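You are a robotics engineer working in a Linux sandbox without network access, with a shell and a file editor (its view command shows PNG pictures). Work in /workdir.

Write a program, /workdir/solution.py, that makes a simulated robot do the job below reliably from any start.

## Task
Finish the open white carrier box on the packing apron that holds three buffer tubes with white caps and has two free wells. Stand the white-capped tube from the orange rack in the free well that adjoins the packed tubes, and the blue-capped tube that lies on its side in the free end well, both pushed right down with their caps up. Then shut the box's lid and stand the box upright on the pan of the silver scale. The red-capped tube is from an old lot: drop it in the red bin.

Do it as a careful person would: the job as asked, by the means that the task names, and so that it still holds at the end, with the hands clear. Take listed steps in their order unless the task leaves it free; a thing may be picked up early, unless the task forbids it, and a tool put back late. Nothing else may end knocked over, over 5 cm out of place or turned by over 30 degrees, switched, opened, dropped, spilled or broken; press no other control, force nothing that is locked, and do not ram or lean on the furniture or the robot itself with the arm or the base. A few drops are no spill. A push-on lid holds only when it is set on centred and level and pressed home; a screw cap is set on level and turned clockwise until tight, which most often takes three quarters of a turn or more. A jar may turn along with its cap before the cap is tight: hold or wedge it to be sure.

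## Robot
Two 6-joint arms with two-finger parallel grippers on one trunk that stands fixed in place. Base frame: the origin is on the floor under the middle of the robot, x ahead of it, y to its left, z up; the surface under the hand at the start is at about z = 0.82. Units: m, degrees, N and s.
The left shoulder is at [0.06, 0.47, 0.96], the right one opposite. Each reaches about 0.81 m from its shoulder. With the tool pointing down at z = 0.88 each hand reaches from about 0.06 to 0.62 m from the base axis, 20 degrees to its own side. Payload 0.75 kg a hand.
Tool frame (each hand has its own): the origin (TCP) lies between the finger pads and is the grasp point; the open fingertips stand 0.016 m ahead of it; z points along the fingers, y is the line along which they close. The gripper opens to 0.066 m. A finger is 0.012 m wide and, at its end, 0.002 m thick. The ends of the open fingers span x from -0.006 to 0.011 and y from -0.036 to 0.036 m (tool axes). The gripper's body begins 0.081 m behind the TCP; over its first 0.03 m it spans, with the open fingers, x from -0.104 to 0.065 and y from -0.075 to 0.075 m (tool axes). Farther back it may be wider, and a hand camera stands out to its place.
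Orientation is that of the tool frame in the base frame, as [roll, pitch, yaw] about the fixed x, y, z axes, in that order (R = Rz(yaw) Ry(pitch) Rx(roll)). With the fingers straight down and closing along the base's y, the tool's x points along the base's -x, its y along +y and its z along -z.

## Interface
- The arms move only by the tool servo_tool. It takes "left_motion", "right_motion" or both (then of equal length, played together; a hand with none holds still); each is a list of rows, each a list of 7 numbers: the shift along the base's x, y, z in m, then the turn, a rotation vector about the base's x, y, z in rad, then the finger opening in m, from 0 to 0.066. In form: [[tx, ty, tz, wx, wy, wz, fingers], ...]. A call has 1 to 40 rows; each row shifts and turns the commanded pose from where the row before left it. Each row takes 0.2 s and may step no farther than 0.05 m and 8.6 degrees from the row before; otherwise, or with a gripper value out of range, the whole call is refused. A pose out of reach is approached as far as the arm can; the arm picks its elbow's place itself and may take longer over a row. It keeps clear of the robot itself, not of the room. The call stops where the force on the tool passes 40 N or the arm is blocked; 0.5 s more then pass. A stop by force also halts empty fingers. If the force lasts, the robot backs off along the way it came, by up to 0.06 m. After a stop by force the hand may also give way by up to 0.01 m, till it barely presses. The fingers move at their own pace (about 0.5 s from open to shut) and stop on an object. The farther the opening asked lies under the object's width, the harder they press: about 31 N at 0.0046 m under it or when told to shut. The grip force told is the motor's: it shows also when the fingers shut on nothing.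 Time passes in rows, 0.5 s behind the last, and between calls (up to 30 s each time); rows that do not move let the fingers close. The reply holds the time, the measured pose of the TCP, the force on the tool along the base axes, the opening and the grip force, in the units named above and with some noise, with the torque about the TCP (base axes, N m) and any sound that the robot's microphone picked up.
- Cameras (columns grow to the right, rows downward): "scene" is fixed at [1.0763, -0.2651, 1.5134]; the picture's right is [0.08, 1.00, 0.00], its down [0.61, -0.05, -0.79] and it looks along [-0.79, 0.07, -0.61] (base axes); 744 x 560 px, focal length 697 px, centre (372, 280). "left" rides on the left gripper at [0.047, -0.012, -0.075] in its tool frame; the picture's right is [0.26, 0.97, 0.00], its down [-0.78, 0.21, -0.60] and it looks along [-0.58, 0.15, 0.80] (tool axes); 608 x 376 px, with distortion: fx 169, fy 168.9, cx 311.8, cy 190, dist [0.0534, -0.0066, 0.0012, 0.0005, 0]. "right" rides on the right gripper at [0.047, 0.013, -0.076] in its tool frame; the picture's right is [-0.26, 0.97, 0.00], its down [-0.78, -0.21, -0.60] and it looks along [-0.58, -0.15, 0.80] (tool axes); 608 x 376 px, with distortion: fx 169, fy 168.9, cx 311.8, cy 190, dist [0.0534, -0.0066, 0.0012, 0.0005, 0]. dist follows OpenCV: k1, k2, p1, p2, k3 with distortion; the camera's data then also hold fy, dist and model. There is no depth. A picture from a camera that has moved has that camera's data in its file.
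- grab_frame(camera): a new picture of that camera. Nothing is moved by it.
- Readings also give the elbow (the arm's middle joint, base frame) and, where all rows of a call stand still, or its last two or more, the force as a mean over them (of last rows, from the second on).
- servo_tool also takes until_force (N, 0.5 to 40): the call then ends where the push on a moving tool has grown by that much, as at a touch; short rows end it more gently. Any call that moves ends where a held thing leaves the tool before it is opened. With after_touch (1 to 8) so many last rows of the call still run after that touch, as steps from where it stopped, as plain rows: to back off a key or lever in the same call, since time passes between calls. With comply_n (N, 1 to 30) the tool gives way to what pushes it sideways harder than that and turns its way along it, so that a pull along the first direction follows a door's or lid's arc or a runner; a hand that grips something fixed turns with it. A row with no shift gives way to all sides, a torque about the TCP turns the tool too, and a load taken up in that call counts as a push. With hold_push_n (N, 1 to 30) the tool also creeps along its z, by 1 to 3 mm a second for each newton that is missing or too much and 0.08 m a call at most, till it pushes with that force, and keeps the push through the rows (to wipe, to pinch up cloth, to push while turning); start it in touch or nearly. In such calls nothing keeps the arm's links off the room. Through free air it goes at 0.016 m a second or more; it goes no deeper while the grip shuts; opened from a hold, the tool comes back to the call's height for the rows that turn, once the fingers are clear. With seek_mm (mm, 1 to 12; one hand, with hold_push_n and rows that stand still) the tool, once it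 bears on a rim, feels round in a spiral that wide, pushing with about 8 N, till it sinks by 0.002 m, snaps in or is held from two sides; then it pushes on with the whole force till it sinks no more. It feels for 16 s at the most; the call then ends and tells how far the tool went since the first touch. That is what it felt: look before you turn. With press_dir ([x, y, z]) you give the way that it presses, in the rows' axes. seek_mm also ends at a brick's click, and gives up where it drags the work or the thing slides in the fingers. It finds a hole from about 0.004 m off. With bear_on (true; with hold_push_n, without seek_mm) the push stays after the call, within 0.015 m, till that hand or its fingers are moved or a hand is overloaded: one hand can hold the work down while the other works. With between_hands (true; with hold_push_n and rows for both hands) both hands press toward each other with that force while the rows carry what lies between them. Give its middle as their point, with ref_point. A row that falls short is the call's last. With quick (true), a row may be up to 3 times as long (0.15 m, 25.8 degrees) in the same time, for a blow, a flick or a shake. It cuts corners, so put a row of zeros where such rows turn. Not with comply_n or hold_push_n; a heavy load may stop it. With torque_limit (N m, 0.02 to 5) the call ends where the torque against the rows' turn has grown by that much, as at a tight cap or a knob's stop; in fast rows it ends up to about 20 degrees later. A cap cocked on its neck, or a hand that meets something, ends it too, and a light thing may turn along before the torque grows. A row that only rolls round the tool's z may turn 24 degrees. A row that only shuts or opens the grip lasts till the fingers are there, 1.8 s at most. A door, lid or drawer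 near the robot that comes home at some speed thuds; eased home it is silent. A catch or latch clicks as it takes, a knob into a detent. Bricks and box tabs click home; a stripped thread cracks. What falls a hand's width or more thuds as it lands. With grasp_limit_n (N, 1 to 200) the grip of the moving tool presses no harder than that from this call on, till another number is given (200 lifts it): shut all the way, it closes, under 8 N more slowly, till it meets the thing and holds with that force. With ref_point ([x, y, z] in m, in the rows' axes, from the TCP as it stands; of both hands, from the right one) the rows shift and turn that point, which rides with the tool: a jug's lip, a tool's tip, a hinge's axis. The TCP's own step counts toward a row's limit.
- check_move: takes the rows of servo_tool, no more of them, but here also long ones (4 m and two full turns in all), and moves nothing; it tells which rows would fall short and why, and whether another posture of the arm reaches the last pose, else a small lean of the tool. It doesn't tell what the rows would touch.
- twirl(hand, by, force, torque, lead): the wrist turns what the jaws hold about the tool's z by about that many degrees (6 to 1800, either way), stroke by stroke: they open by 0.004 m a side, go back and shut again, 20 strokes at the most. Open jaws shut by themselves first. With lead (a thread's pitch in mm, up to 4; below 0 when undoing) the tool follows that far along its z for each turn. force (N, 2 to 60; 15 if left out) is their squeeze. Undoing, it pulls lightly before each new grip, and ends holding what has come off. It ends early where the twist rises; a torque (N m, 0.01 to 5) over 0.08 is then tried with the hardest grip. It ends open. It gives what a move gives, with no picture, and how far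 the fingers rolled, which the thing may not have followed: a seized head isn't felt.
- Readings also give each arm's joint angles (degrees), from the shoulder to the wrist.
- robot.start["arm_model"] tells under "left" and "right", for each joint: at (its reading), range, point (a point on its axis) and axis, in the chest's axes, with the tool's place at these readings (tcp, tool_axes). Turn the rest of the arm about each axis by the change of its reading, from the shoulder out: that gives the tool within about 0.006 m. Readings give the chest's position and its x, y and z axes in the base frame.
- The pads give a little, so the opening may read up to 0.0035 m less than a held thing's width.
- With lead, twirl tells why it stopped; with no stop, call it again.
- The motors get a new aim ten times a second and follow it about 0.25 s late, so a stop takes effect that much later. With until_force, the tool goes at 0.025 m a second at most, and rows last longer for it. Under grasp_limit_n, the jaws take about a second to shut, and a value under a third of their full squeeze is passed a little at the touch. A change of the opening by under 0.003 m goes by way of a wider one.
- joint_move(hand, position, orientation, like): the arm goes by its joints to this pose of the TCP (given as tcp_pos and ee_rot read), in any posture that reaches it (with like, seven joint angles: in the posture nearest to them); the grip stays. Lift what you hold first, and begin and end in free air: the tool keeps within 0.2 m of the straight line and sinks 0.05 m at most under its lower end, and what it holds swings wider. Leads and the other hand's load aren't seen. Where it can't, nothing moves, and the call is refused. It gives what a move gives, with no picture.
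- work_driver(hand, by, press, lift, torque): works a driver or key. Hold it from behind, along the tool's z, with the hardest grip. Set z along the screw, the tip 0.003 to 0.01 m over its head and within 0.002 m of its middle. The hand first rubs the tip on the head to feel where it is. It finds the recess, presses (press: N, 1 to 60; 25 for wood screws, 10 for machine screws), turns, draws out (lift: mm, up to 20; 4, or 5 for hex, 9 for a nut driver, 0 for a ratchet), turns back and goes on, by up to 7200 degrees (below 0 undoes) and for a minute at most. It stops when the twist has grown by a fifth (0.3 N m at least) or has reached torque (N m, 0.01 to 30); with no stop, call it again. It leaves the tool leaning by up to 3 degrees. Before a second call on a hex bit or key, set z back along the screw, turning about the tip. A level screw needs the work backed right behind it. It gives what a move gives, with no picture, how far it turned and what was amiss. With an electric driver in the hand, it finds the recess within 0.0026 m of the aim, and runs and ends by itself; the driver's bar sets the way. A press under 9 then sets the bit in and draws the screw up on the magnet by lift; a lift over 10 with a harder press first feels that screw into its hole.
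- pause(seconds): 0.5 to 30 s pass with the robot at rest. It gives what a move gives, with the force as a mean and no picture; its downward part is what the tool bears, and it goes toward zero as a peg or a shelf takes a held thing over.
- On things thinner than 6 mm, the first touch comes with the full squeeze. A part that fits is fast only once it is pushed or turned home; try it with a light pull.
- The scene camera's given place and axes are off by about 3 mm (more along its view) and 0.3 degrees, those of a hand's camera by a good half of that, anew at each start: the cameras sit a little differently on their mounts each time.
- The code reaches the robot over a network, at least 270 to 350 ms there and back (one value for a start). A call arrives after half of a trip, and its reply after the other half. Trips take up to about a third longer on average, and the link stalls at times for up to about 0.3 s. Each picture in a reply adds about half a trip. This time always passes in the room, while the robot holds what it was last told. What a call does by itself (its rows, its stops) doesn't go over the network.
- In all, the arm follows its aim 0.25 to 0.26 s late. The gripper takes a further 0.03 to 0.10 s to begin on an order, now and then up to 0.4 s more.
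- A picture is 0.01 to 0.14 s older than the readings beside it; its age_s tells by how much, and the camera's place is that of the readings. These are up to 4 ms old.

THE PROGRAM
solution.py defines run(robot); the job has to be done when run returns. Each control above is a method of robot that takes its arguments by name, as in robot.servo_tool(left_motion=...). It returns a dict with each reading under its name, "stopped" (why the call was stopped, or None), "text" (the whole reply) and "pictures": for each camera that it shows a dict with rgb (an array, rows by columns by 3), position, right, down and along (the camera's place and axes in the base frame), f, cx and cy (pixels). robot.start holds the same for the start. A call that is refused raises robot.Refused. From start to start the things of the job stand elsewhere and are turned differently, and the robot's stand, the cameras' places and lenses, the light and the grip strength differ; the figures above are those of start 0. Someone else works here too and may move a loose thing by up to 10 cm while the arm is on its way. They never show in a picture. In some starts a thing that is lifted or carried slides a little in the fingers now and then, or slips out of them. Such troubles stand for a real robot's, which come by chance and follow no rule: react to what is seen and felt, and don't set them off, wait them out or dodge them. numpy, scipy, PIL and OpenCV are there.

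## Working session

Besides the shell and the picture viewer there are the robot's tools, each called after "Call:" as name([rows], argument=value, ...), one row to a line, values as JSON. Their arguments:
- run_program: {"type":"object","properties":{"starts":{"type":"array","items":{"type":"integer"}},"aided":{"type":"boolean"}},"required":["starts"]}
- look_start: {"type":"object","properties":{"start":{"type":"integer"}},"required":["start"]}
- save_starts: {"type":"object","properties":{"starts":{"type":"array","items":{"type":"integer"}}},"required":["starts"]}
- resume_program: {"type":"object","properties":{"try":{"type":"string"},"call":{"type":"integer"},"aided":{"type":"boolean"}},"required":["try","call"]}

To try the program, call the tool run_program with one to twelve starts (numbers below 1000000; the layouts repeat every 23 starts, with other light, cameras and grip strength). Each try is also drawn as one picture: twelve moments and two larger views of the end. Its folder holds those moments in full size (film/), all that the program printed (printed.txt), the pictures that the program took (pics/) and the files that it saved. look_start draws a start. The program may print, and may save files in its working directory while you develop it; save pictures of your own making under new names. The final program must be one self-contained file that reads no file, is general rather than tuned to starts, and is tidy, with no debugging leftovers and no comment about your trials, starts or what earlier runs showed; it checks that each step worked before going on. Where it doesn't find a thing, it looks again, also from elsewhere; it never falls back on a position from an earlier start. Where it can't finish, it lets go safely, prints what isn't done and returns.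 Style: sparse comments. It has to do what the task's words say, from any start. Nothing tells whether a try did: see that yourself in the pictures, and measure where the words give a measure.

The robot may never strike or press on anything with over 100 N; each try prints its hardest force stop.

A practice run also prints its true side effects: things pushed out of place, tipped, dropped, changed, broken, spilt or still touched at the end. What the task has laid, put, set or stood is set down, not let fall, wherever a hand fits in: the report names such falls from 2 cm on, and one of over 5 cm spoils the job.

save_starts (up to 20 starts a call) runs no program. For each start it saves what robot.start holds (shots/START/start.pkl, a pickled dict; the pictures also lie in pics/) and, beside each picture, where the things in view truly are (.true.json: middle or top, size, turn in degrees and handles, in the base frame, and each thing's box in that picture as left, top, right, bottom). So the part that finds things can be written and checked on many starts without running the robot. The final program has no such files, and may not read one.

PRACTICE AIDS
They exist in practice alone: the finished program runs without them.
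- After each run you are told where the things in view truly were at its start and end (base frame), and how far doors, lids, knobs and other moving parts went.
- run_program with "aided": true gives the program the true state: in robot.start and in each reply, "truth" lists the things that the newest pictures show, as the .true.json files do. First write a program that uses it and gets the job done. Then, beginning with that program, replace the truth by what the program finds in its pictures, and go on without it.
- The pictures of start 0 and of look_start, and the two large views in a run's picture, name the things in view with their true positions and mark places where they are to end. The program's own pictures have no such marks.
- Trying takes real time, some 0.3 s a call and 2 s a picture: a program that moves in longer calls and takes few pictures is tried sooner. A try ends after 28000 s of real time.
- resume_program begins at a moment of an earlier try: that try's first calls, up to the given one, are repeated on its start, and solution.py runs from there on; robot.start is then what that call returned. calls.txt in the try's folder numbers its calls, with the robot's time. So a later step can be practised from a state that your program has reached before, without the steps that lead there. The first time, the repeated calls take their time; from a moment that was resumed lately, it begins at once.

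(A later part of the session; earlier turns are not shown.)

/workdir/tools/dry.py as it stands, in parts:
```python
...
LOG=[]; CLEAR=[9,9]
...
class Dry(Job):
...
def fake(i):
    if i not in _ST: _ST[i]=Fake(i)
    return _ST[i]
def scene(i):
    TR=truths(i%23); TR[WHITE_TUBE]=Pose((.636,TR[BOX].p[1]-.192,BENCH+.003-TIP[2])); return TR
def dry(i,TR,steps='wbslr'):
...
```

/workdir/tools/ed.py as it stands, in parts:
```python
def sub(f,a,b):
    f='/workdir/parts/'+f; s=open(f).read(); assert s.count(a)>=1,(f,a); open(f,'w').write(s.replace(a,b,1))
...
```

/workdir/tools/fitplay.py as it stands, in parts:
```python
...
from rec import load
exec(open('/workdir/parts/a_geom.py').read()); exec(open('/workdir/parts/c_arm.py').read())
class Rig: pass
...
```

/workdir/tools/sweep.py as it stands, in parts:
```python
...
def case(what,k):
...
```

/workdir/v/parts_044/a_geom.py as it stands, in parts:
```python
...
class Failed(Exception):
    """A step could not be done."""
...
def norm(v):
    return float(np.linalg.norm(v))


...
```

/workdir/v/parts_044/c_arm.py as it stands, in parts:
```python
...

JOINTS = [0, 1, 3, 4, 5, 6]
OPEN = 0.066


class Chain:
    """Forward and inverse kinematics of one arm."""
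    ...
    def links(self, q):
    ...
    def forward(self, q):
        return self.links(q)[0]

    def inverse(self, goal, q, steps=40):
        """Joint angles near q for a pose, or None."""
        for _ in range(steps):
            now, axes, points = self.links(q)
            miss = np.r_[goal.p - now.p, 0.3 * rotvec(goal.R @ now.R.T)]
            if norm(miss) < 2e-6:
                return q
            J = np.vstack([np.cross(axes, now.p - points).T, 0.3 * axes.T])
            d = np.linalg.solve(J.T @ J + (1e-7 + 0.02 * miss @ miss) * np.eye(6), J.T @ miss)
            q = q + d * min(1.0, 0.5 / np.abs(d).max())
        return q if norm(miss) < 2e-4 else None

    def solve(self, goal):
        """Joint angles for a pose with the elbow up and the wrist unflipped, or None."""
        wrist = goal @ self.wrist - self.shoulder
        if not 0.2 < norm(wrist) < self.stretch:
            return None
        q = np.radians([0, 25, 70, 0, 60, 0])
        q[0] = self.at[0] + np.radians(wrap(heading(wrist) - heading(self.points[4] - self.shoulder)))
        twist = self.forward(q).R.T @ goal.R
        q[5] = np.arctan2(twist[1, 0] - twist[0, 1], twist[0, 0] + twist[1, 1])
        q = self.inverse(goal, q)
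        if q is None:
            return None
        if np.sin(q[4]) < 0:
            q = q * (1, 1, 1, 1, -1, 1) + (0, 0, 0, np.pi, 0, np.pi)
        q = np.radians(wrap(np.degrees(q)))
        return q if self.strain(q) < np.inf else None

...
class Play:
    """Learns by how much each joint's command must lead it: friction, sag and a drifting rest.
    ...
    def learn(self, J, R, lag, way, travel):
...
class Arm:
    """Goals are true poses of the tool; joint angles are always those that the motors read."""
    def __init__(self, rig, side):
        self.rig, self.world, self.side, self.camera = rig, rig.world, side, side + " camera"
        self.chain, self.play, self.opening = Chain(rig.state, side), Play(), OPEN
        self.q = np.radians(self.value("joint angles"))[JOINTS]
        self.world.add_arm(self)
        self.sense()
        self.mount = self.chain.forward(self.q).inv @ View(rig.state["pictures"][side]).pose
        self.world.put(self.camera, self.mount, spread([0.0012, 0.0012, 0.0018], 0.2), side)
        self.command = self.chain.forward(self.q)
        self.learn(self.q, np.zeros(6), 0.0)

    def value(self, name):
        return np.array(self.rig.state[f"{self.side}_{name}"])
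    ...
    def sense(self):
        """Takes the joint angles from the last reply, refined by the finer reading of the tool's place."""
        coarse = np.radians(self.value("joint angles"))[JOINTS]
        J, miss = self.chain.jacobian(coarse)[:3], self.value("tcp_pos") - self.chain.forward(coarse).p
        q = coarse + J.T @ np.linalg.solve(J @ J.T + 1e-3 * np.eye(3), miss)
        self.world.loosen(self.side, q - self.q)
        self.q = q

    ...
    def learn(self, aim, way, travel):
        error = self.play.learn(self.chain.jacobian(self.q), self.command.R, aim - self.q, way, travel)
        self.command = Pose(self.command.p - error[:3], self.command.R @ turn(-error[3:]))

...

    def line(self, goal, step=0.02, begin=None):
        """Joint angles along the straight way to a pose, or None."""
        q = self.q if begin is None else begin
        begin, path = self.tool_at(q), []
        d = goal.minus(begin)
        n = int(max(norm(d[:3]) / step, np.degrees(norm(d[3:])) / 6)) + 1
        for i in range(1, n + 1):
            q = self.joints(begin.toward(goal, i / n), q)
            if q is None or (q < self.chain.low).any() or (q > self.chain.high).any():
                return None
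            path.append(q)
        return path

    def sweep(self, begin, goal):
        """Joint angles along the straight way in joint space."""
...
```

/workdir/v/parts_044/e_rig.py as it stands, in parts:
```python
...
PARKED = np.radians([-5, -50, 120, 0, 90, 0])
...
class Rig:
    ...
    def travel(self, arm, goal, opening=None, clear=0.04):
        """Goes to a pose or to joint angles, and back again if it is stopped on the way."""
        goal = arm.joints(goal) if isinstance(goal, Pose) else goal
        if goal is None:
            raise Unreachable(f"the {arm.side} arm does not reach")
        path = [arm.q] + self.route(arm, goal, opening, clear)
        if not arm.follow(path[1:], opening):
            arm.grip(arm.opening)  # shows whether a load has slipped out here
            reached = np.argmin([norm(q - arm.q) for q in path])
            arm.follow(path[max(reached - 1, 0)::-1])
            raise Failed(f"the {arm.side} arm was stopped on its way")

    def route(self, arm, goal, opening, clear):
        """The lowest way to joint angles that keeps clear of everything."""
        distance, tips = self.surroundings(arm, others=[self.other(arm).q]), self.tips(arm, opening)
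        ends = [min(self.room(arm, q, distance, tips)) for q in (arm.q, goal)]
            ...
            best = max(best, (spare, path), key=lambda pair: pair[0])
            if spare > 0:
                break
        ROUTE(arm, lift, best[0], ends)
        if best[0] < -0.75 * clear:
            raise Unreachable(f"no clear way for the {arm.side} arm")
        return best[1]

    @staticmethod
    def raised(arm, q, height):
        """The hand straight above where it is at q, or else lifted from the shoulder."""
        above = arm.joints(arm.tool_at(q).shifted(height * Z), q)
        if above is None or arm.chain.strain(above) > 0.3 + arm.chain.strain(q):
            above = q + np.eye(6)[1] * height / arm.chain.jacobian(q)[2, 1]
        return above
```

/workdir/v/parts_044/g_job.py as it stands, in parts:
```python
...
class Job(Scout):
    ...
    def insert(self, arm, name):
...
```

```bash
cd /workdir && cat t18.py; cat tools/dry.py; cat tools/nominal.py; cat build.sh; cat exp0.py; ls
```

```text
exec(open('/workdir/tools/dry.py').read().split("if __name__=='__main__'")[0])
job=Dry(fake(132)); arm=job.arms['right']
def radial(arm,q):
    _,axes,pts=arm.chain.links(q); return (pts[4]-pts[0])@np.cross(axes[1],axes[0])
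for h in (0,.02,.04,.065,.1,.15,.22):
    q=job.raised(arm,PARKED,h); print(h,np.degrees(q).round(),'wrist ahead of the base axis %.3f'%radial(arm,q),'strain %.2f'%arm.chain.strain(q))
print(arm.chain.points,arm.chain.axes,np.degrees(arm.chain.at))
"""Kinematic dry run: perfect seeing and moving, to find places for which the planning fails."""
exec(open('/workdir/t5.py').read().split("if __name__")[0])
import traceback
def TRUTH(*a): return ''
STATE=fmt=TRUTH; FOLDING=nop; RECORD=lambda r:r
LOG=[]; CLEAR=[9,9]
def note(*a):
    if a[0]=='TROUBLE':
        tb=traceback.extract_tb(sys.exc_info()[2]); LOG.append('!'+'>'.join('%s:%d'%(t.name,t.lineno) for t in tb[2:])+' '+a[1][-34:])
def PLAN(what,cost,choice):
    if not what.startswith('look'): LOG.append('%s %.1f%s'%(what.replace('the ','').replace('-capped tube',''),cost,''.join(c.side[0] for c in choice if hasattr(c,'side'))+'N'*(what[:4]=='take' and len(choice)>4 and choice[4]<.025)))
def follow(self,path,opening=None,free=True,**o):
    if opening is not None: self.opening=opening; self._w=opening
    self.q=np.array(path[-1]); return True
def grip(self,opening,**o):
    self.opening=opening
    if opening==0:
        w=self.world; self._w=0.022 if norm(w.pose(BOX)@(0.032*Z)-self.tool@GRIP)<.005 else 0.012
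    else: self._w=opening
    return self._w
Arm.follow=follow; Arm.grip=grip; Arm._w=OPEN; Arm.width=property(lambda s:s._w)
class Dry(Job):
    def look(s,*a,**k): return object()
    survey=look
    def see(s,*a,**k): return 1
    def see_together(s,views,*a,**k): return [1]*len(views)
    def confirm(s,*a): pass
    def seated(s,name): s.view_box(60); return True
    def gauge_lid(s,*a): s.lid=0
    def in_bin(s,v): return True
    def find(s,name,scene=None): raise Missing(name)
Fake.n=0
_ST={}
def fake(i):
    if i not in _ST: _ST[i]=Fake(i)
    return _ST[i]
def scene(i):
    TR=truths(i%23); TR[WHITE_TUBE]=Pose((.636,TR[BOX].p[1]-.192,BENCH+.003-TIP[2])); return TR
def dry(i,TR,steps='wbslr'):
    job=Dry(fake(i)); LOG.clear()
    for n,P in TR.items(): job.world.put(n,P,spread(.001,1))
    for a in job.arms.values(): a.q=PARKED.copy()
    S={'w':(job.pack,WHITE_TUBE),'b':(job.pack,BLUE_TUBE),'s':(job.shut,),'l':(job.weigh,),'r':(job.discard,)}
    if 'w' not in steps: job.packed+=1; job.world.forget(WHITE_TUBE)
    if 'w' not in steps and 'b' not in steps: job.packed+=1; job.world.forget(BLUE_TUBE)
    if steps[0] in 'lr': job.lid=0
    if steps[0]=='r': job.world.put(BOX,flat(*PAN,0),spread(.001,1),SCALE)
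    try:
        for k in steps: job.achieve(*S[k])
        return True
    except Failed as e: return False
def lying(x,y,turned,z=.8265):
    R=tool_axes(-90+turned,92); return Pose(np.array([x,y,z])+R[:,2]*(1,1,0)*.019,R)
if __name__=='__main__':
    for dx,dy,dt in ((0,0,0),(.003,0,0),(-.003,0,0),(0,.003,0),(0,-.003,2),(-.005,-.003,-2)):
        TR=scene(250); TR[BLUE_TUBE]=lying(.444+dx,.127+dy,16+dt); t=time.time()
        print(dry(250,TR,'b'),'%.1fs'%(time.time()-t),LOG[:8])
exec(open('/workdir/tools/dry.py').read().split("if __name__=='__main__'")[0])
for i in (6,8,14,20,0,13):
    ok=dry(i,scene(i)); print(i,ok,'; '.join(LOG),flush=True)
#!/bin/bash
cd /workdir; cat parts/*.py tools/tracing.py "$1" > solution.py; python -c "import ast;ast.parse(open('solution.py').read())"

build.sh
exp0.py
exp1.py
exp2.py
exp3.py
exp4.py
exp_bump.py
exp_drop.py
exp_fold.py
exp_ins.py
exp_near.py
exp_pack.py
parts
pics
runs
shots
solution.py
start0
t.py
t10.py
t11.py
t12.py
t13.py
t14.py
t15.py
t16.py
t17.py
t18.py
t2.py
t3.py
t4.py
t5.py
t6.py
t7.py
t8.py
t9.py
tools
v
```

```bash
cd /workdir && cat parts/f_find.py; cat tools/tracing.py; cat tools/final.py; cat tools/sweep.py
```

```text
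# ---------------------------------------------------------------- finding things

UPRIGHT, LYING = Pose(BENCH * Z), Pose((BENCH + CAP_R) * Z, tool_axes(0, 92))
# How a thing rests and how well its level is known; a spot on it, the cue (channel, size, contrast) that marks the
# spot and the radius at which the cue has faded; from how far and how steeply to look; the merit that proves a find.
Sign = namedtuple("Sign", "rest level spot cue radius far steep proof")
SIGNS = {RACK: Sign(UPRIGHT, 0.2 * MM, RACK_TOP * Z, (ORANGE, 151, 0.3), None, 0.19, 88, 0.33),
         SCALE: Sign(UPRIGHT, 0.2 * MM, np.array([-58, -45, 20]) * MM, (GREY, 25, -0.25), 0.0155, 0.24, 88, 0.4),
         BIN: Sign(UPRIGHT, 0.2 * MM, 0.035 * Z, (RED, 201, 0.4), None, 0.26, 88, 0.34),
         BOX: Sign(UPRIGHT, 0.2 * MM, 0.049 * Z, (GREY, 25, 0.2), None, 0.16, 88, 0.38),
         SPARE: Sign(UPRIGHT.shifted(0.006 * Z), 0.5 * MM, FEET[3], (GREY, 61, -0.5), None, 0.2, 88, 0.34),
         WHITE_TUBE: Sign(LYING, 0.3 * MM, 0 * Z, None, None, 0.15, 88, 0.42),
         BLUE_TUBE: Sign(LYING, 0.3 * MM, 0 * Z, (BLUE, 25, 0.12), 0.018, 0.15, 88, 0.36),
         RED_TUBE: Sign(LYING.shifted(0.002 * Z), 2 * MM, 0 * Z, (RED, 25, 0.16), 0.018, 0.15, 88, 0.26)}
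SHUT_BOX = Sign(UPRIGHT, 0.2 * MM, 0.025 * Z, None, None, 0.16, 40, 0.42)
APRON = np.array([[0.235, -0.62], [0.72, 0.62]])
LOOKOUTS = [np.array([x, y, BENCH]) for x in (0.35, 0.55) for y in (0, 0.22, -0.22, 0.42, -0.42)]


def standing(shift, yaw):
    """Covariance of a thing that stands on the bench."""
    return spread([shift, shift, 0.2 * MM], [0.15, 0.15, yaw])


class Scout(Rig):
    def __init__(self, robot):
        super().__init__(robot)
        self.packed, self.last = 3, {}

    def sign(self, name):
        return SHUT_BOX if name == BOX and self.lid <= 45 else SIGNS[name]

    def bare_shape(self, name):
        if name in CAPS:
            return tube_shape(CAPS[name])
        return {BOX: box_shape(min(self.packed, 4), self.lid), SPARE: spare_shape, RACK: rack_shape,
                SCALE: scale_shape, BIN: bin_shape}[name]

    def shape(self, name):
        """A thing's shape, less what the box, the packed caps or the rack hide of a tube."""
        if name not in CAPS:
            return self.bare_shape(name)
        outline, plates, sunk = tube_shape(CAPS[name], self.world.pose(name).R[2, 2] > 0.8), [], None
        if self.world.knows(BOX):
            box = self.world.between(BOX, name)[0]
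            caps = (np.array([-CAP_R, BOX_Y, 0.047]), 2 * CAP_R * X, (0.5 * MM - self.packed * PITCH - 0.002) * Y)
            plates = [(box @ corner, box.R @ u, box.R @ v) for corner, u, v in box_plates(self.lid) + [caps]]
        if self.world.knows(RACK):
            tube = self.world.between(name, RACK)[0]
            sunk = tube if (np.abs(tube.p[:2]) < (RACK_X, RACK_Y)).all() else None

        def shape(eye):
            rows = clear_of_plates(outline(eye), eye, plates)
            return rows[(sunk @ rows[:, :3])[:, 2] > RACK_TOP] if sunk else rows

        return shape

    def in_sight(self, view, name, share=0.6):
        pose, view.pose = self.world.pose(name), self.world.pose(view.camera)
        rows = self.shape(name)(pose.inv @ view.pose.p)
        return len(in_picture(view, pose, rows)[0]) > share * len(rows)

    def see(self, view, name, least=0.39, wider=()):
        return self.observe(view, name, self.shape(name), least, wider)

    def see_together(self, views, name, loose, gain=0.04):
        """Learns from views that must agree, by a gain in merit, that a thing has moved; gives their merits."""
        before, outcomes = self.world.saved(), []
        for moved, order in ((0, views), (1, views), (1, views[::-1])):
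            self.world.restore(before)
            self.world.blur(name, moved * loose)
            merits = {view: self.see(view, name) for view in order}
            outcomes.append((sum(merits.values()) - gain * moved, merits, self.world.saved()))
        _, merits, after = max(outcomes, key=lambda outcome: outcome[0])
        note('  together', name, np.round([o[0] for o in outcomes], 2))
        self.world.restore(after)
        return [merits[view] for view in views]

    def survey(self, source, but=None, picture=None):
        """Takes a picture and learns from the larger things in it where the camera truly is."""
        view = self.look(source, picture)
        for name in (RACK, SCALE, BOX):
            if name != but and self.world.knows(name) and self.in_sight(view, name):
                self.see(view, name)
        view.pose = self.world.pose(view.camera)
        return view

    def eyeing(self, arm, target, far, head, dip, roll=0):
        """The tool's pose that shows a target just clear of the fingertips."""
        camera, sight = self.world.value[arm.camera].p, about(Z, head) @ about(Y, dip) @ X
        R = tool_axes(head, 98 - dip, roll)
        return holding(aligning(R @ unit([-0.16, -10 * camera[1], 1]), sight) @ R, target - far * sight, camera)

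    def peer(self, target, far, but=None, depth=np.inf, opening=OPEN, steep=88, facing=0):
        """Looks down on a place with the hand that gets there best; with a loaded one only if it must."""
        options = []
        for arm in self.arms.values():
            swing, distance = wrap(heading(target - arm.chain.shoulder) - facing), self.surroundings(arm, depth=depth)
            width, burden = (None, 5) if arm.load else (opening, 0)
            for share, dip in product((0, 0.25, 0.5, 1), (88, 75, 62, 50, 35)):
                goal = self.eyeing(arm, target, far, facing + share * swing, dip)
                cost = ((steep - dip) / 30) ** 2 + (share * swing / steep) ** 2 + norm(goal.p - arm.tool.p) + burden
                options.append((cost + self.cost(arm, goal, distance, self.tips(arm, width), 0.02), arm, goal, width))
        arm, goal, width = cheapest(options, "look there")
        self.park(self.other(arm))
        self.travel(arm, goal, width)
        return self.survey(arm.side, but)

    def lookouts(self, name, last, scene):
        """Views that may show a thing: the scene camera's, then the hands', beginning where the thing was last."""
        if name != BOX:
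            if scene:
                yield scene
            self.park_both()
            yield self.survey("scene")
        targets = LOOKOUTS if last is None else sorted([last, *LOOKOUTS], key=lambda target: norm(target - last))
        for target in targets[:2 if name == SPARE else None]:
            with suppress(Unreachable):
                yield self.peer(target, 0.28, depth=np.inf if target is last else NEAR_SIDE, opening=0.01,
                                steep=self.sign(name).steep)

    def candidates(self, view, name, near=None, within=0.05):
        """Fits of a thing on the apron, best first: where its cue shows, and with or without it right at a place."""
        sign, free = self.sign(name), view.free.copy()
        for other in (RACK, BIN, BOX, SPARE) + (SCALE,) * (name == SPARE):
            if self.world.knows(other):
                corners = self.world.pose(other) @ np.vstack([block_points(*block) for block in BLOCKS[other]])
                if (view.pose.inv @ corners)[:, 2].min() > 0.02:
                    cover(free, view.project(corners), 0, 4)
        rows, columns = 2 * np.array(np.nonzero(free[::2, ::2]))
        pixels = np.c_[columns, rows].astype(float)
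        places = view.onto(pixels, (sign.rest @ sign.spot)[2])
        keep = ((places[:, :2] > APRON[0]) & (places[:, :2] < APRON[1])).all(1)
        keep &= np.linalg.norm(places - view.pose.p, axis=1) < view.f[0] / 350
        if sign.cue:
            keep &= view.patches(*sign.cue)[rows, columns]
        if sign.radius and keep.any():
            channel, _, contrast = sign.cue
            keep[keep] = view.contrast(places[keep], sign.radius, channel, np.sign(contrast)) > 0.7 * abs(contrast)
        if near is not None:
            apart = np.linalg.norm(places[:, :2] - near[:2], axis=1)
            keep = (keep & (apart < within)) | (apart < 0.012)
        fits = hunt(view, self.bare_shape(name), sign.rest, sign.spot, pixels[keep], self.world.doubt(view.camera))
        for found in fits:
            found.merit += self.further_merit(view, name, found.pose)
        HUNT(self, view, name, sorted(fits, key=lambda found: -found.merit))
        return sorted(fits, key=lambda found: -found.merit)

    def further_merit(self, view, name, pose):
        """What else speaks for a find: the box's three caps, the spare box's white in its black fixture,
        a cap's colour, that a white tube's edges end with it."""
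        def values(channel, points):
            return sample(view.channels[channel], view.project(pose @ points))

        def score(shape, at):
            return fit(shape, [view], at, spread(0.4 * MM, 0.5), reaches=(2, 1.5)).score

        if name == BOX and self.lid > 45:
            return 0.4 * (score(lambda eye: np.vstack(cap_rings(3)), pose) - 0.6)
        if name == SPARE:
            card = segment((0, -0.03, 0.03), (0, 0.03, 0.03))[:, :3] + BOX_X * X * np.sign((pose.inv @ view.pose.p)[0])
            return 0.4 * min(np.median(values(GREY, card)) - np.median(values(GREY, FEET)) - 0.6, 0.15)
        if name not in CAPS:
            return 0.0
        line = np.outer(np.arange(-0.052, 0.013, 0.002), Z)
        red = (name != RED_TUBE) * 1.5 * np.clip(np.sort(values(RED, line))[-2] - 0.08, 0, 0.2)
        if name != WHITE_TUBE:
            own = view.contrast(pose @ np.outer((-0.002, 0, 0.002), Z), 0.018, CAPS[name], rank=6).min()
            return min(1.5 * (own - 0.15), 0.15) - red
        if self.world.knows(BLUE_TUBE) and norm(pose @ (TIP / 2) - self.world.pose(BLUE_TUBE) @ (TIP / 2)) < 0.02:
            return -1.0
        beyond = max(score(tube_shape(), pose.shifted(way * pose.R[:, 2])) for way in (-0.05, 0.05))
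        return -red - max(beyond - 0.27, 0)

    def adopt(self, view, name, found):
        """Puts a thing into the world where a hunt found it."""
        sign, axis = SIGNS[name], 2 if name in CAPS else 0
        R = about(Z, heading(found.pose.R[:, axis]) - heading(sign.rest.R[:, axis])) @ sign.rest.R
        pose = Pose((*found.pose.p[:2], sign.rest.p[2]), R)
        self.world.put(name, pose, level_spread(pose, [0.03, 0.03, sign.level], [0.2, 0.2, 10]))
        self.observe(view, name, self.shape(name), -1, begin=found.pose)

    def find(self, name, scene=None):
        """Hunts for a thing in one view after another, and has a close look at what may be it."""
        sign, last, doubted = self.sign(name), self.last.get(name), []
        for view in self.lookouts(name, last, scene):
            for found in self.candidates(view, name, None if sign.cue else last, 0.17)[:2]:
                spot = found.pose @ sign.spot
                again = any(norm(spot - other) < 0.025 for other in doubted)
                if found.merit > sign.proof + (0.1 if name in (RACK, SCALE, BIN, SPARE) else 0.2 if again else np.inf):
                    return self.adopt(view, name, found)
                if again or found.merit < 0.7 * sign.proof:
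                    continue
                doubted.append(spot)
                trusted = name in (RACK, RED_TUBE) or (last is not None and norm(spot - last) < 0.14)
                with suppress(Unreachable):
                    close = self.peer(found.pose @ np.mean(BLOCKS[name][0], 0), sign.far,
                                      depth=np.inf if trusted else NEAR_SIDE, steep=sign.steep)
                    for better in self.candidates(close, name, spot)[:1]:
                        if better.merit > sign.proof:
                            return self.adopt(close, name, better)
        raise Missing(f"the {name} is nowhere to be seen")

    def find_in_rack(self, name):
        """Looks for the hole from which a pale tube stands out."""
        view = self.peer(self.world.pose(RACK) @ (0.03 * Z), 0.19, RACK)
        if not self.see(view, RACK, 0.36, [standing(0.01, 6)]):
            raise Lost(RACK)
        view.pose, rack = self.world.pose(view.camera), self.world.pose(RACK)
        over_holes = RACK_HOLES[:, None] + np.outer((0, 0.004, 0.008, 0.014), Z)
        tint = sample(view.channels[ORANGE], view.project(rack @ over_holes))
        pale = (np.median(tint) - tint.max(1)) / np.median(tint)
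        note('holes', pale.round(2), np.median(tint))
        if pale.max() > 0.3:
            place = Pose(RACK_HOLES[pale.argmax()] * (1, 1, 0) + 0.003 * Z - TIP)
            self.world.put(name, place, spread([0.7 * MM, 0.7 * MM, 0.3 * MM], [1, 1, 0.1]), RACK)
            self.see(view, name, 0.3)
        else:
            self.last[name] = rack.p

    def lose(self, name):
        """Forgets where a thing is, but for where to begin looking."""
        place = np.r_[self.world.pose(name).p[:2], BENCH]
        self.world.forget(name)
        if name == RACK and self.world.parent.get(WHITE_TUBE) == RACK:
            self.world.forget(WHITE_TUBE)
        self.last[name] = place
        if name == WHITE_TUBE and norm(place - self.world.pose(RACK).p) < 0.1:
            del self.last[name]

    def need(self, *names):
        for name in names:
            if name == WHITE_TUBE and not self.world.knows(name) and name not in self.last:
                self.need(RACK)
                self.find_in_rack(name)
            if name == WHITE_TUBE and not self.world.knows(name):
                with suppress(Missing):
                    self.need(BLUE_TUBE)  # in glare it would pass for the white one
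            if not self.world.knows(name):
                self.find(name)

    def look_round(self):
        pictures = self.robot.start["pictures"]
        for arm in self.arms.values():
            self.calibrate(arm, self.look(arm.side, pictures[arm.side]))
        scene = self.look("scene", pictures["scene"])
        for name in (RACK, BIN, SCALE, SPARE, BOX):
            with suppress(Failed):
                self.find(name, scene)
# development only: appended to the program
import sys; sys.path.insert(0,'/workdir/tools')
from rec import Rec,note
from mont import lab
import os
_n=[0]
def fmt(d): return '[%s]'%' '.join('%.1f'%x for x in np.asarray(d)*np.r_[[1e3]*3,[57.3]*3][:len(d)])
def TRACE(rig,view,name,shape,found,least):
    k=getattr(rig.robot,'n',0); _n[0]+=1
    note('  see',k,view.camera[0],name.split('-')[0],'%.2f/%.2f'%(found.score,found.merit),'n%d'%found.seen,fmt(found.revision[2]),'wide' if np.ndim(found.loose) else '','' if found.merit>least else 'REJECT')
    import pickle
    with open('seen.pkl','ab') as f: pickle.dump((k,view.camera,name,found.merit,(view.pose.p,view.pose.R),(found.pose.p,found.pose.R),np.packbits(view.free)),f)
    rows,at,_,_=in_picture(view,found.pose,shape(found.pose.inv@view.pose.p))
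    if not len(at): return
    c=(at.min(0)+at.max(0))/2; half=(at.max(0)-at.min(0)).max()/2+14; size=360; s=size/(2*half)
    M=np.array([[s,0,size/2-s*c[0]],[0,s,size/2-s*c[1]]])
    im=cv2.warpAffine(np.ascontiguousarray(view.rgb[...,::-1]),M,(size,size),flags=cv2.INTER_CUBIC)
    for u in at: cv2.circle(im,tuple(np.round((M@[*u,1])*16).astype(int)),16,(0,160,0) if found.merit>least else (0,0,255),-1,cv2.LINE_AA,4)
    os.makedirs('tr',exist_ok=True)
    cv2.imwrite('tr/%03d_%03d_%s_%s.jpg'%(k,_n[0],view.camera[0],name.split('-')[0].replace(' ','')),lab(im,'%d %s %s %.2f'%(k,view.camera[0],name,found.merit)))
def tlist(T): return T['things'] if isinstance(T,dict) else T
def MISS(arm,miss): note('    miss',arm.side[0],fmt(miss),arm.rig.state['stopped'] or '')
def TRUTH(rig,name,near=None):
    T=[t for t in tlist(getattr(rig.robot,'truth',None) or []) if t['name'].startswith(name)]
    if near is not None and T: T=[min(T,key=lambda t:norm(np.array(t.get('centre',t.get('top')))-near))]
    return [(t.get('centre',t.get('top')),t.get('tilt',t.get('now')),t.get('yaw')) for t in T]
def PLAN(what,cost,choice): note('PLAN',what,'%.2f'%cost,[getattr(c,'side',None) or (np.round(c,2).tolist() if np.ndim(c)==0 and not isinstance(c,Pose) else ('h%.0f l%.0f'%(heading(c[:,2]),angle(c[:,2],-Z)) if np.ndim(c)==2 else '')) for c in choice if c is not None])
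def STATE(job):
    b=job.world.pose('box').p
    return TRUTH(job,'carrier',b)+TRUTH(job,'box lid',b)
def STOP(arm): note('STOPPED',arm.side,arm.rig.robot.n,arm.rig.state['stopped'],arm.width,arm.value('ft_force'),arm.rig.state.get('heard'))
def ROUTE(arm,lift,spare,ends): note('    route',arm.side[0],lift,'%.3f'%spare,np.round(ends,3))
def HUNT(rig,view,name,fits):
    k=rig.robot.n; _n[0]+=1
    note('HUNT',k,view.camera[0],name,' | '.join('%.2f%s (%.3f %.3f %.0f)'%(f.merit,'c%.2f'%f.caps if hasattr(f,'caps') else '',*f.pose.p[:2],heading(f.pose.R[:,2 if name in CAPS else 0])) for f in fits[:4]))
    im=np.ascontiguousarray(view.rgb[...,::-1]); shape=rig.bare_shape(name)
    for f,c in list(zip(fits,((0,160,0),(255,0,0),(0,0,255))))[::-1]:
        for u in in_picture(view,f.pose,shape(f.pose.inv@view.pose.p))[1]: cv2.circle(im,tuple(np.round(u*16).astype(int)),8,c,-1,cv2.LINE_AA,4)
    os.makedirs('hunt',exist_ok=True)
    cv2.imwrite('hunt/%03d_%03d_%s_%s.jpg'%(k,_n[0],view.camera[0],name.split('-')[0].replace(' ','')),lab(im,'%d %s %s'%(k,name,' '.join('%.2f'%f.merit for f in fits[:3]))))
    with open('hunts.pkl','ab') as f: pickle.dump((k,view.camera,name,(view.pose.p,view.pose.R),np.packbits(view.free)),f)
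import pickle
RECORD=Rec
WATCH_FOLD=False
def FOLDING(job,arm,key):
    tool=job.world.between(arm.side,BOX)[0]
    tip=min((tool@(FINGERTIP+s*arm.width/2*Y) for s in (-1,1)),key=lambda p:p[0])
    if WATCH_FOLD: job.robot.grab_frame(camera=arm.side)
    note('FOLDING',np.round(key,1),fmt(tip),STATE(job) if WATCH_FOLD else '',job.state.get('heard') or '')
"""Builds the program without development hooks."""
import glob,re,sys,ast
src=''.join(open(f).read() for f in sorted(glob.glob('/workdir/parts/*.py')))
src=re.sub(r'(?m)^ *(note|TRACE|MISS|PLAN|STOP|ROUTE|HUNT|FOLDING)\(.*\n','',src)
src=src.replace('RECORD(robot)','robot').replace(', goal, swing, dip, roll, far))',', goal))')
ast.parse(src)
assert not re.search(r'\b(note|TRACE|MISS|PLAN|STOP|ROUTE|HUNT|FOLDING|RECORD|TRUTH|STATE|fmt)\b',src)
open(sys.argv[1] if len(sys.argv)>1 else '/workdir/solution.py','w').write(src)
print(len(src.splitlines()),'lines; longest',max(map(len,src.splitlines())))
"""python tools/sweep.py THING N [seed] : dry runs with one thing displaced"""
exec(open('/workdir/tools/dry.py').read().split("if __name__=='__main__'")[0])
from collections import Counter
def foot(n,P):
    pts=P@np.vstack([block_points(*b) for b in BLOCKS[n]+BLOCKS['lid']*(n==BOX)]); return cv2.convexHull((pts[:,:2]*1e3).astype(np.float32))
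def gap(a,b):
    if cv2.intersectConvexConvex(a,b)[0]>0: return -1
    return min(min(-cv2.pointPolygonTest(p,tuple(map(float,v[0])),True) for v in q) for p,q in((a,b),(b,a)))
def case(what,k):
    rnd=np.random.default_rng(k); i=int(rnd.choice([20,20,14,8,6,int(rnd.integers(23))])); TR=scene(i); by=TR[BOX].p[1]
    n={'b':BLUE_TUBE,'r':RED_TUBE,'bin':BIN,'box':BOX,'scale':SCALE,'rack':RACK,'w':WHITE_TUBE}[what]
    tray=cv2.convexHull(np.float32([(535+a,(by-.415)*1e3+b) for a in(-45,45) for b in(-62,62)]))
    while True:
        d=about(Z,rnd.uniform(0,360))@X*rnd.uniform(.03,.1); T=about(Z,rnd.uniform(-1,1)*(180 if what in ("b","r","bin","w") else float(os.environ.get("YAW",30)))); P=TR[n]
        if what=='w': P=lying(rnd.uniform(.38,.55),by-rnd.uniform(0,.2),rnd.uniform(0,360))
        mid=P@(-.019*Z) if n in CAPS else P.p; M=Pose(mid+d-T@mid,T); new=M@P
        if n==RED_TUBE: new=new.shifted(-.0035*Z)
        f=foot(n,new)
        if all(gap(f,foot(o,TR[o]))>5 for o in TR if o!=n and (o!=WHITE_TUBE)) and gap(f,tray)>5 and f[:,0,0].min()>215: break
    TR[n]=new
    if n==RACK: TR[WHITE_TUBE]=M@TR[WHITE_TUBE]
    return i,TR,mid+d,heading(T[:,0])
if __name__=='__main__':
  what=sys.argv[1]; steps={'b':'b','r':'r','bin':'r','box':'wbsl','scale':'l','rack':'w','w':'w'}[what]; C=Counter()
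  for k in (eval(sys.argv[2]) if ',' in sys.argv[2] else range(*map(int,sys.argv[2].split(':')))):
    i,TR,p,yaw=case(what,k); ok=dry(i,TR,steps); tr=[l for l in LOG if l[0]=='!']; downs=sum(l.startswith('set') for l in LOG)
    C['ok' if ok else 'FAIL']+=1; C['downs%d'%downs]+=1
    if tr or not ok or ',' in sys.argv[2]: print(k,'ok  ' if ok else 'FAIL','by %.2f'%scene(i)[BOX].p[1],p[:2].round(3),'%.0f'%yaw,'; '.join(dict.fromkeys(l for l in LOG if ',' in sys.argv[2] or l[0]=='!' or l.startswith('take')))[:int(os.environ.get('W',230))],flush=True)
  print(what,dict(C))
```

```bash
cd /workdir && OMP_NUM_THREADS=1 python t18.py; cat exp_bump.py; sed -n 1,80p parts/a_geom.py
```

```text
0 [ -5. -50. 120.   0.  90.   0.] wrist ahead of the base axis 0.090 strain 0.00
0.02 [ -5. -49. 115.   0.  93.   0.] wrist ahead of the base axis 0.090 strain 0.00
0.04 [ -5. -47. 111.   0.  96.   0.] wrist ahead of the base axis 0.090 strain 0.00
0.065 [ -5. -45. 105.   0. 100.   0.] wrist ahead of the base axis 0.090 strain 0.00
0.1 [ -5. -41.  95.   0. 106.   0.] wrist ahead of the base axis 0.090 strain 0.00
0.15 [ -5. -35.  80.   0. 115.   0.] wrist ahead of the base axis 0.090 strain 0.30
0.22 [  -5. -129.  120.    0.   90.    0.] wrist ahead of the base axis -0.319 strain inf
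[[ 0.06   -0.47    0.9119]
 [ 0.06   -0.47    0.96  ]
 [ 0.1213 -0.3974  1.2507]
 [ 0.2459 -0.2499  1.3028]
 [ 0.3082 -0.1762  1.3289]
 [ 0.3074 -0.177   1.2242]] [[ 0.      0.      1.    ]
 [-0.764   0.6453  0.    ]
 [-0.764   0.6453  0.    ]
 [ 0.623   0.7376  0.2606]
 [-0.7642  0.645   0.0012]
 [-0.0079 -0.0076 -0.9999]] [ 49.81   6.86  68.03   0.07 105.73  49.8 ]
# fault injection, development only: the first descent of the blue tube goes 9 mm too far toward the lid
_track=Job.track; _done=[]
def track(self,name,sources,slip=0.01):
    r=_track(self,name,sources,slip)
    if name==BLUE_TUBE and slip>.1 and not _done:
        _done.append(1); v=self.world.value[name]; self.world.value[name]=Pose(v.p-0.009*Z,v.R); note('FAULT')
    return r
Job.track=track
"""Packs two tubes into a carrier box, shuts it, stands it on the scale and bins the old tube."""
from collections import namedtuple
from contextlib import suppress
from itertools import product

import cv2
import numpy as np
from scipy.spatial import cKDTree
from scipy.spatial.transform import Rotation

MM = 0.001
X, Y, Z = np.eye(3)


class Failed(Exception):
    """A step could not be done."""


class Unreachable(Failed):
    """No arm has a good way to a place."""


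class Missing(Failed):
    """A thing was looked for everywhere in vain."""


class Lost(Failed):
    """A thing is not where it was thought to be."""

    def __init__(self, name):
        super().__init__(f"the {name} is not where it was")
        self.name = name


# ---------------------------------------------------------------- geometry

def unit(v):
    v = np.asarray(v, float)
    return v / np.maximum(np.linalg.norm(v, axis=-1, keepdims=True), 1e-12)


def norm(v):
    return float(np.linalg.norm(v))


def turn(w):
    return cv2.Rodrigues(np.asarray(w, float))[0]


def about(axis, degrees):
    return turn(unit(axis) * np.radians(degrees))


def rotvec(R):
    return Rotation.from_matrix(R).as_rotvec()


def angle(a, b):
    return float(np.degrees(np.arccos(np.clip(unit(a) @ unit(b), -1, 1))))


def heading(v):
    return float(np.degrees(np.arctan2(v[1], v[0])))


def wrap(degrees):
    return (degrees + 180) % 360 - 180


def aligning(a, b):
    """The shortest rotation that takes direction a to direction b."""
    return about(np.cross(a, b), angle(a, b))


class Pose:
    def __init__(self, p=(0, 0, 0), R=None):
        self.p = np.array(p, float)
        self.R = np.eye(3) if R is None else np.array(R, float)

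    def __matmul__(self, other):
```

```bash
cd /workdir && cat > /tmp/e1.py <<'EOF'
import sys; sys.path.insert(0,'/workdir/tools')
from ed import sub
C='/workdir/parts/c_arm.py'; E='/workdir/parts/e_rig.py'
sub(C,'''JOINTS = [0, 1, 3, 4, 5, 6]
OPEN = 0.066
''','''JOINTS = [0, 1, 3, 4, 5, 6]
OPEN = 0.066
OUTREACH = 0.07  # with the wrist any nearer to the first joint's axis, the arm may swing round
''')
sub(C,'''    def inverse(self, goal, q, steps=40):''','''    def outreach(self, q):
        _, axes, points = self.links(q)
        return (points[4] - points[0]) @ np.cross(axes[1], axes[0])

    def inverse(self, goal, q, steps=40):''')
sub(C,'''        if not 0.2 < norm(wrist) < self.stretch:''','''        if not 0.2 < norm(wrist) < self.stretch or norm(wrist[:2]) < OUTREACH:''')
sub(C,'''        self.chain, self.play, self.opening = Chain(rig.state, side), Play(), OPEN
''','''        self.chain, self.opening = Chain(rig.state, side), OPEN
''')
sub(C,'''        self.command = self.chain.forward(self.q)
        self.learn(self.q, np.zeros(6), 0.0)

    def value''','''        self.start_afresh()

    def start_afresh(self):
        self.play, self.command = Play(), self.chain.forward(self.q)
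        self.learn(self.q, np.zeros(6), 0.0)

    def value''')
sub(C,'''    def line(self, goal, step=0.02, begin=None):''','''    def untangle(self, q):
        """Goes to joint angles from a posture that no path of the tool leads out of."""
        pose = self.chain.forward(q)
        self.rig.state = self.rig.robot.joint_move(
            hand=self.side, position=pose.p.tolist(), like=np.insert(np.degrees(q), 2, 0).tolist(),
            orientation=Rotation.from_matrix(pose.R).as_euler("xyz", degrees=True).tolist())
        self.sense()
        self.start_afresh()

    def line(self, goal, step=0.02, begin=None):''')
sub(E,'''            raise Failed(f"the {arm.side} arm was stopped on its way")
''','''            raise Failed(f"the {arm.side} arm was stopped on its way")
        if np.abs(arm.q - goal).max() > 0.8:
            arm.untangle(PARKED)
            raise Failed(f"the {arm.side} arm got into another posture")
''')
sub(E,'''    @staticmethod
    def raised(arm, q, height):
        """The hand straight above where it is at q, or else lifted from the shoulder."""
''','''    def raised(self, arm, q, height):
        """The hand straight above where it is at q, or else lifted from the shoulder, or else lifted less."""
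''')
sub(E,'''        return above''','''        return above if height < 0.005 or arm.chain.outreach(above) > OUTREACH else self.raised(arm, q, height / 2)''')
EOF
cat tools/ed.py; python /tmp/e1.py && OMP_NUM_THREADS=1 python t18.py | head -8
cat > t19.py <<'EOF'
"""least outreach, wrist bend, elbow bend and joint margin along all paths in dry runs"""
exec(open('/workdir/tools/sweep.py').read().split("if __name__=='__main__':\n  what")[0])
W={}
_f=Arm.follow
def follow(self,path,*a,**o):
    c=self.chain; fn=[t.name for t in traceback.extract_stack()][-5:-1]
    for q in path:
        for k,v in (('outreach',c.outreach(q)),('wrist',np.degrees(q[4])),('elbow',np.degrees(q[2])),('limit',np.degrees(np.minimum(q-c.low,c.high-q).min()))):
            if v<W.get(k,(1e9,))[0]: W[k]=(round(float(v),3),np.degrees(q).round().tolist(),CUR,fn)
    return _f(self,path,*a,**o)
Arm.follow=follow
what=sys.argv[1]; bad=0
for k in range(*map(int,sys.argv[2].split(':'))):
    CUR=k
    if what=='n': ok=dry(k,scene(k))
    else:
        i,TR,p,yaw=case(what,k); ok=dry(i,TR,{'b':'bs','r':'r','bin':'r','box':'wbsl','scale':'l','rack':'w','w':'w'}[what])
    if not ok: bad+=1; print(k,'FAIL',LOG[-3:])
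print(what,'failed',bad)
for k,v in W.items(): print(' ',k,v)
EOF
export OMP_NUM_THREADS=1; (time python t19.py n 0:23 > /tmp/n.txt 2>&1) 2>&1 | grep real & (python t19.py b 0:40 > /tmp/b.txt 2>&1; python t19.py r 0:40 >> /tmp/b.txt 2>&1) ; wait; cat /tmp/n.txt /tmp/b.txt
```

```text
def sub(f,a,b):
    f='/workdir/parts/'+f; s=open(f).read(); assert s.count(a)>=1,(f,a); open(f,'w').write(s.replace(a,b,1))
def between(f,a,b,new):
    f='/workdir/parts/'+f; s=open(f).read(); i=s.index(a); j=len(s) if b is None else s.index(b,i); open(f,'w').write(s[:i]+new+s[j:])
real	0m1.324s
Traceback (most recent call last):
  File "/workdir/t19.py", line 15, in <module>
    if what=='n': ok=dry(k,scene(k))
                     ~~~^^^^^^^^^^^^
  File "<string>", line 49, in dry
  File "/workdir/parts/g_job.py", line 442, in achieve
    return step(*args)
  File "/workdir/parts/g_job.py", line 226, in pack
    self.insert(self.holder(name) or self.pick(name), name)
                                     ~~~~~~~~~^^^^^^
  File "/workdir/parts/g_job.py", line 84, in pick
    self.travel(arm, at(0.06), 0.045)
    ~~~~~~~~~~~^^^^^^^^^^^^^^^^^^^^^^
  File "/workdir/parts/e_rig.py", line 155, in travel
    if not arm.follow(path[1:], opening):
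           ~~~~~~~~~~^^^^^^^^^^^^^^^^^^^
  File "/workdir/t19.py", line 8, in follow
    for k,v in (('outreach',c.outreach(q)),('wrist',np.degrees(q[4])),('elbow',np.degrees(q[2])),('limit',np.degrees(np.minimum(q-c.low,c.high-q).min()))):
                            ^^^^^^^^^^
AttributeError: 'Chain' object has no attribute 'outreach'. Did you mean: 'stretch'?
Traceback (most recent call last):
  File "/workdir/t19.py", line 17, in <module>
    i,TR,p,yaw=case(what,k); ok=dry(i,TR,{'b':'bs','r':'r','bin':'r','box':'wbsl','scale':'l','rack':'w','w':'w'}[what])
                                ~~~^^^^^^^^^^^^^^^^^^^^^^^^^^^^^^^^^^^^^^^^^^^^^^^^^^^^^^^^^^^^^^^^^^^^^^^^^^^^^^^^^^^^^
  File "<string>", line 49, in dry
  File "/workdir/parts/g_job.py", line 442, in achieve
    return step(*args)
  File "/workdir/parts/g_job.py", line 226, in pack
    self.insert(self.holder(name) or self.pick(name), name)
                                     ~~~~~~~~~^^^^^^
  File "/workdir/parts/g_job.py", line 84, in pick
    self.travel(arm, at(0.06), 0.045)
    ~~~~~~~~~~~^^^^^^^^^^^^^^^^^^^^^^
  File "/workdir/parts/e_rig.py", line 155, in travel
    if not arm.follow(path[1:], opening):
           ~~~~~~~~~~^^^^^^^^^^^^^^^^^^^
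  File "/workdir/t19.py", line 8, in follow
    for k,v in (('outreach',c.outreach(q)),('wrist',np.degrees(q[4])),('elbow',np.degrees(q[2])),('limit',np.degrees(np.minimum(q-c.low,c.high-q).min()))):
                            ^^^^^^^^^^
AttributeError: 'Chain' object has no attribute 'outreach'. Did you mean: 'stretch'?
Traceback (most recent call last):
  File "/workdir/t19.py", line 17, in <module>
    i,TR,p,yaw=case(what,k); ok=dry(i,TR,{'b':'bs','r':'r','bin':'r','box':'wbsl','scale':'l','rack':'w','w':'w'}[what])
                                ~~~^^^^^^^^^^^^^^^^^^^^^^^^^^^^^^^^^^^^^^^^^^^^^^^^^^^^^^^^^^^^^^^^^^^^^^^^^^^^^^^^^^^^^
  File "<string>", line 49, in dry
  File "/workdir/parts/g_job.py", line 442, in achieve
    return step(*args)
  File "/workdir/parts/g_job.py", line 397, in discard
    arm = self.holder(RED_TUBE) or self.pick(RED_TUBE)
                                   ~~~~~~~~~^^^^^^^^^^
  File "/workdir/parts/g_job.py", line 84, in pick
    self.travel(arm, at(0.06), 0.045)
    ~~~~~~~~~~~^^^^^^^^^^^^^^^^^^^^^^
  File "/workdir/parts/e_rig.py", line 155, in travel
    if not arm.follow(path[1:], opening):
           ~~~~~~~~~~^^^^^^^^^^^^^^^^^^^
  File "/workdir/t19.py", line 8, in follow
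    for k,v in (('outreach',c.outreach(q)),('wrist',np.degrees(q[4])),('elbow',np.degrees(q[2])),('limit',np.degrees(np.minimum(q-c.low,c.high-q).min()))):
                            ^^^^^^^^^^
AttributeError: 'Chain' object has no attribute 'outreach'. Did you mean: 'stretch'?Traceback (most recent call last):
  File "/tmp/e1.py", line 4, in <module>
    sub(C,'''JOINTS = [0, 1, 3, 4, 5, 6]
    ~~~^^^^^^^^^^^^^^^^^^^^^^^^^^^^^^^^^
    OPEN = 0.066
    ^^^^^^^^^^^^
    ...<2 lines>...
    OUTREACH = 0.07  # with the wrist any nearer to the first joint's axis, the arm may swing round
    ^^^^^^^^^^^^^^^^^^^^^^^^^^^^^^^^^^^^^^^^^^^^^^^^^^^^^^^^^^^^^^^^^^^^^^^^^^^^^^^^^^^^^^^^^^^^^^^
    ''')
    ^^^^
  File "/workdir/tools/ed.py", line 2, in sub
    f='/workdir/parts/'+f; s=open(f).read(); assert s.count(a)>=1,(f,a); open(f,'w').write(s.replace(a,b,1))
                             ~~~~^^^
FileNotFoundError: [Errno 2] No such file or directory: '/workdir/parts//workdir/parts/c_arm.py'
```

```bash
cd /workdir && sed -i "s#C='/workdir/parts/c_arm.py'; E='/workdir/parts/e_rig.py'#C='c_arm.py'; E='e_rig.py'#" /tmp/e1.py && python /tmp/e1.py && export OMP_NUM_THREADS=1 && python t18.py | head -7 && { python t19.py n 0:23 > /tmp/n.txt 2>&1 & (python t19.py b 0:40 > /tmp/b.txt 2>&1; python t19.py r 0:40 >> /tmp/b.txt 2>&1) ; wait; tail -n 20 /tmp/n.txt /tmp/b.txt; }
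```

```text
0 [ -5. -50. 120.   0.  90.   0.] wrist ahead of the base axis 0.090 strain 0.00
0.02 [ -5. -49. 115.   0.  93.   0.] wrist ahead of the base axis 0.090 strain 0.00
0.04 [ -5. -47. 111.   0.  96.   0.] wrist ahead of the base axis 0.090 strain 0.00
0.065 [ -5. -45. 105.   0. 100.   0.] wrist ahead of the base axis 0.090 strain 0.00
0.1 [ -5. -41.  95.   0. 106.   0.] wrist ahead of the base axis 0.090 strain 0.00
0.15 [ -5. -35.  80.   0. 115.   0.] wrist ahead of the base axis 0.090 strain 0.30
0.22 [ -5. -40.  92.   0. 108.   0.] wrist ahead of the base axis 0.090 strain 0.01
==> /tmp/n.txt <==
20 FAIL ["!seated:28>view_box:208>peer:108>travel:154>route:184 e('no clear way for the left arm')", "!seated:28>view_box:208>peer:108>travel:154>route:184 e('no clear way for the left arm')", "!seated:28>view_box:208>peer:108>travel:154>route:184 e('no clear way for the left arm')"]
n failed 1
  outreach (-0.555, [34.0, 46.0, 52.0, -18.0, 50.0, 32.0], 20, ['achieve', 'pack', 'insert', 'travel'])
  wrist (20.303, [31.0, 50.0, 64.0, 51.0, 20.0, -61.0], 9, ['pack', 'pick', 'settle', 'move'])
  elbow (51.864, [34.0, 46.0, 52.0, -18.0, 50.0, 32.0], 20, ['achieve', 'pack', 'insert', 'travel'])
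  limit (10.616, [56.0, 21.0, 143.0, -110.0, 71.0, 164.0], 20, ['achieve', 'pack', 'insert', 'move'])

==> /tmp/b.txt <==
3 FAIL ['put blue in 0.4', "!insert:165>travel:154>route:184 e('no clear way for the left arm')", 'set blue down 2.9']
11 FAIL ['put blue in 0.1', "!insert:165>travel:154>route:184 e('no clear way for the left arm')", 'set blue down 3.0']
12 FAIL ['put blue in 0.1', "!insert:165>travel:154>route:184 e('no clear way for the left arm')", 'set blue down 3.0']
13 FAIL ['put blue in 0.1', "!insert:165>travel:154>route:184 e('no clear way for the left arm')", 'set blue down 3.0']
14 FAIL ['put blue in 0.0', "!insert:165>travel:154>route:184 e('no clear way for the left arm')", 'set blue down 0.1']
20 FAIL ["!seated:28>view_box:208>peer:108>travel:154>route:184 e('no clear way for the left arm')", "!seated:28>view_box:208>peer:108>travel:154>route:184 e('no clear way for the left arm')", "!seated:28>view_box:208>peer:108>travel:154>route:184 e('no clear way for the left arm')"]
21 FAIL ['put blue in 0.0', "!insert:165>travel:154>route:184 e('no clear way for the left arm')", 'set blue down 0.1']
30 FAIL ["!seated:28>view_box:208>peer:108>travel:154>route:184 e('no clear way for the left arm')", "!seated:28>view_box:208>peer:108>travel:154>route:184 e('no clear way for the left arm')", "!seated:28>view_box:208>peer:108>travel:154>route:184 e('no clear way for the left arm')"]
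32 FAIL ['put blue in 0.1', "!insert:165>travel:154>route:184 e('no clear way for the left arm')", 'set blue down 2.6']
37 FAIL ['put blue in 0.0', "!insert:165>travel:154>route:184 e('no clear way for the left arm')", 'set blue down 0.1']
b failed 11
  outreach (-0.573, [39.0, 52.0, 38.0, 0.0, 97.0, 3.0], 34, ['achieve', 'pack', 'pick', 'travel'])
  wrist (19.701, [35.0, -17.0, 147.0, -72.0, 20.0, 96.0], 36, ['shut', 'view_box', 'peer', 'travel'])
  elbow (34.396, [29.0, 51.0, 34.0, 13.0, 96.0, 68.0], 18, ['achieve', 'pack', 'pick', 'travel'])
  limit (5.102, [49.0, 34.0, 79.0, -5.0, 39.0, -170.0], 17, ['achieve', 'pack', 'insert', 'travel'])
r failed 0
  outreach (-0.582, [42.0, 59.0, 42.0, -0.0, 34.0, 0.0], 12, ['achieve', 'free_hands', 'set_down', 'travel'])
  wrist (25.795, [40.0, 55.0, 55.0, -16.0, 26.0, 22.0], 13, ['achieve', 'discard', 'pick', 'move'])
  elbow (35.615, [47.0, 63.0, 36.0, -38.0, 52.0, -120.0], 30, ['achieve', 'discard', 'pick', 'move'])
  limit (4.802, [47.0, 65.0, 36.0, -40.0, 50.0, -118.0], 30, ['achieve', 'discard', 'pick', 'move'])
```

```bash
cd /workdir && cat > /tmp/t.py <<'EOF'
exec(open('/workdir/tools/dry.py').read().split("if __name__=='__main__'")[0])
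job=Dry(fake(132))
for s,arm in job.arms.items(): print(s,arm.chain.axes.round(2).tolist(),np.degrees(arm.chain.low).round(),np.degrees(arm.chain.high).round())
EOF
python /tmp/t.py
```

```text
left [[0.0, 0.0, -1.0], [0.87, 0.49, 0.0], [0.87, 0.49, 0.0], [-0.48, 0.86, -0.17], [0.87, 0.49, 0.0], [0.01, -0.01, 1.0]] [-175. -104.    2. -175. -105. -175.] [175.  70. 178. 175. 126. 175.]
right [[0.0, 0.0, 1.0], [-0.76, 0.65, 0.0], [-0.76, 0.65, 0.0], [0.62, 0.74, 0.26], [-0.76, 0.64, 0.0], [-0.01, -0.01, -1.0]] [-175. -104.    2. -175. -105. -175.] [175.  70. 178. 175. 126. 175.]
```

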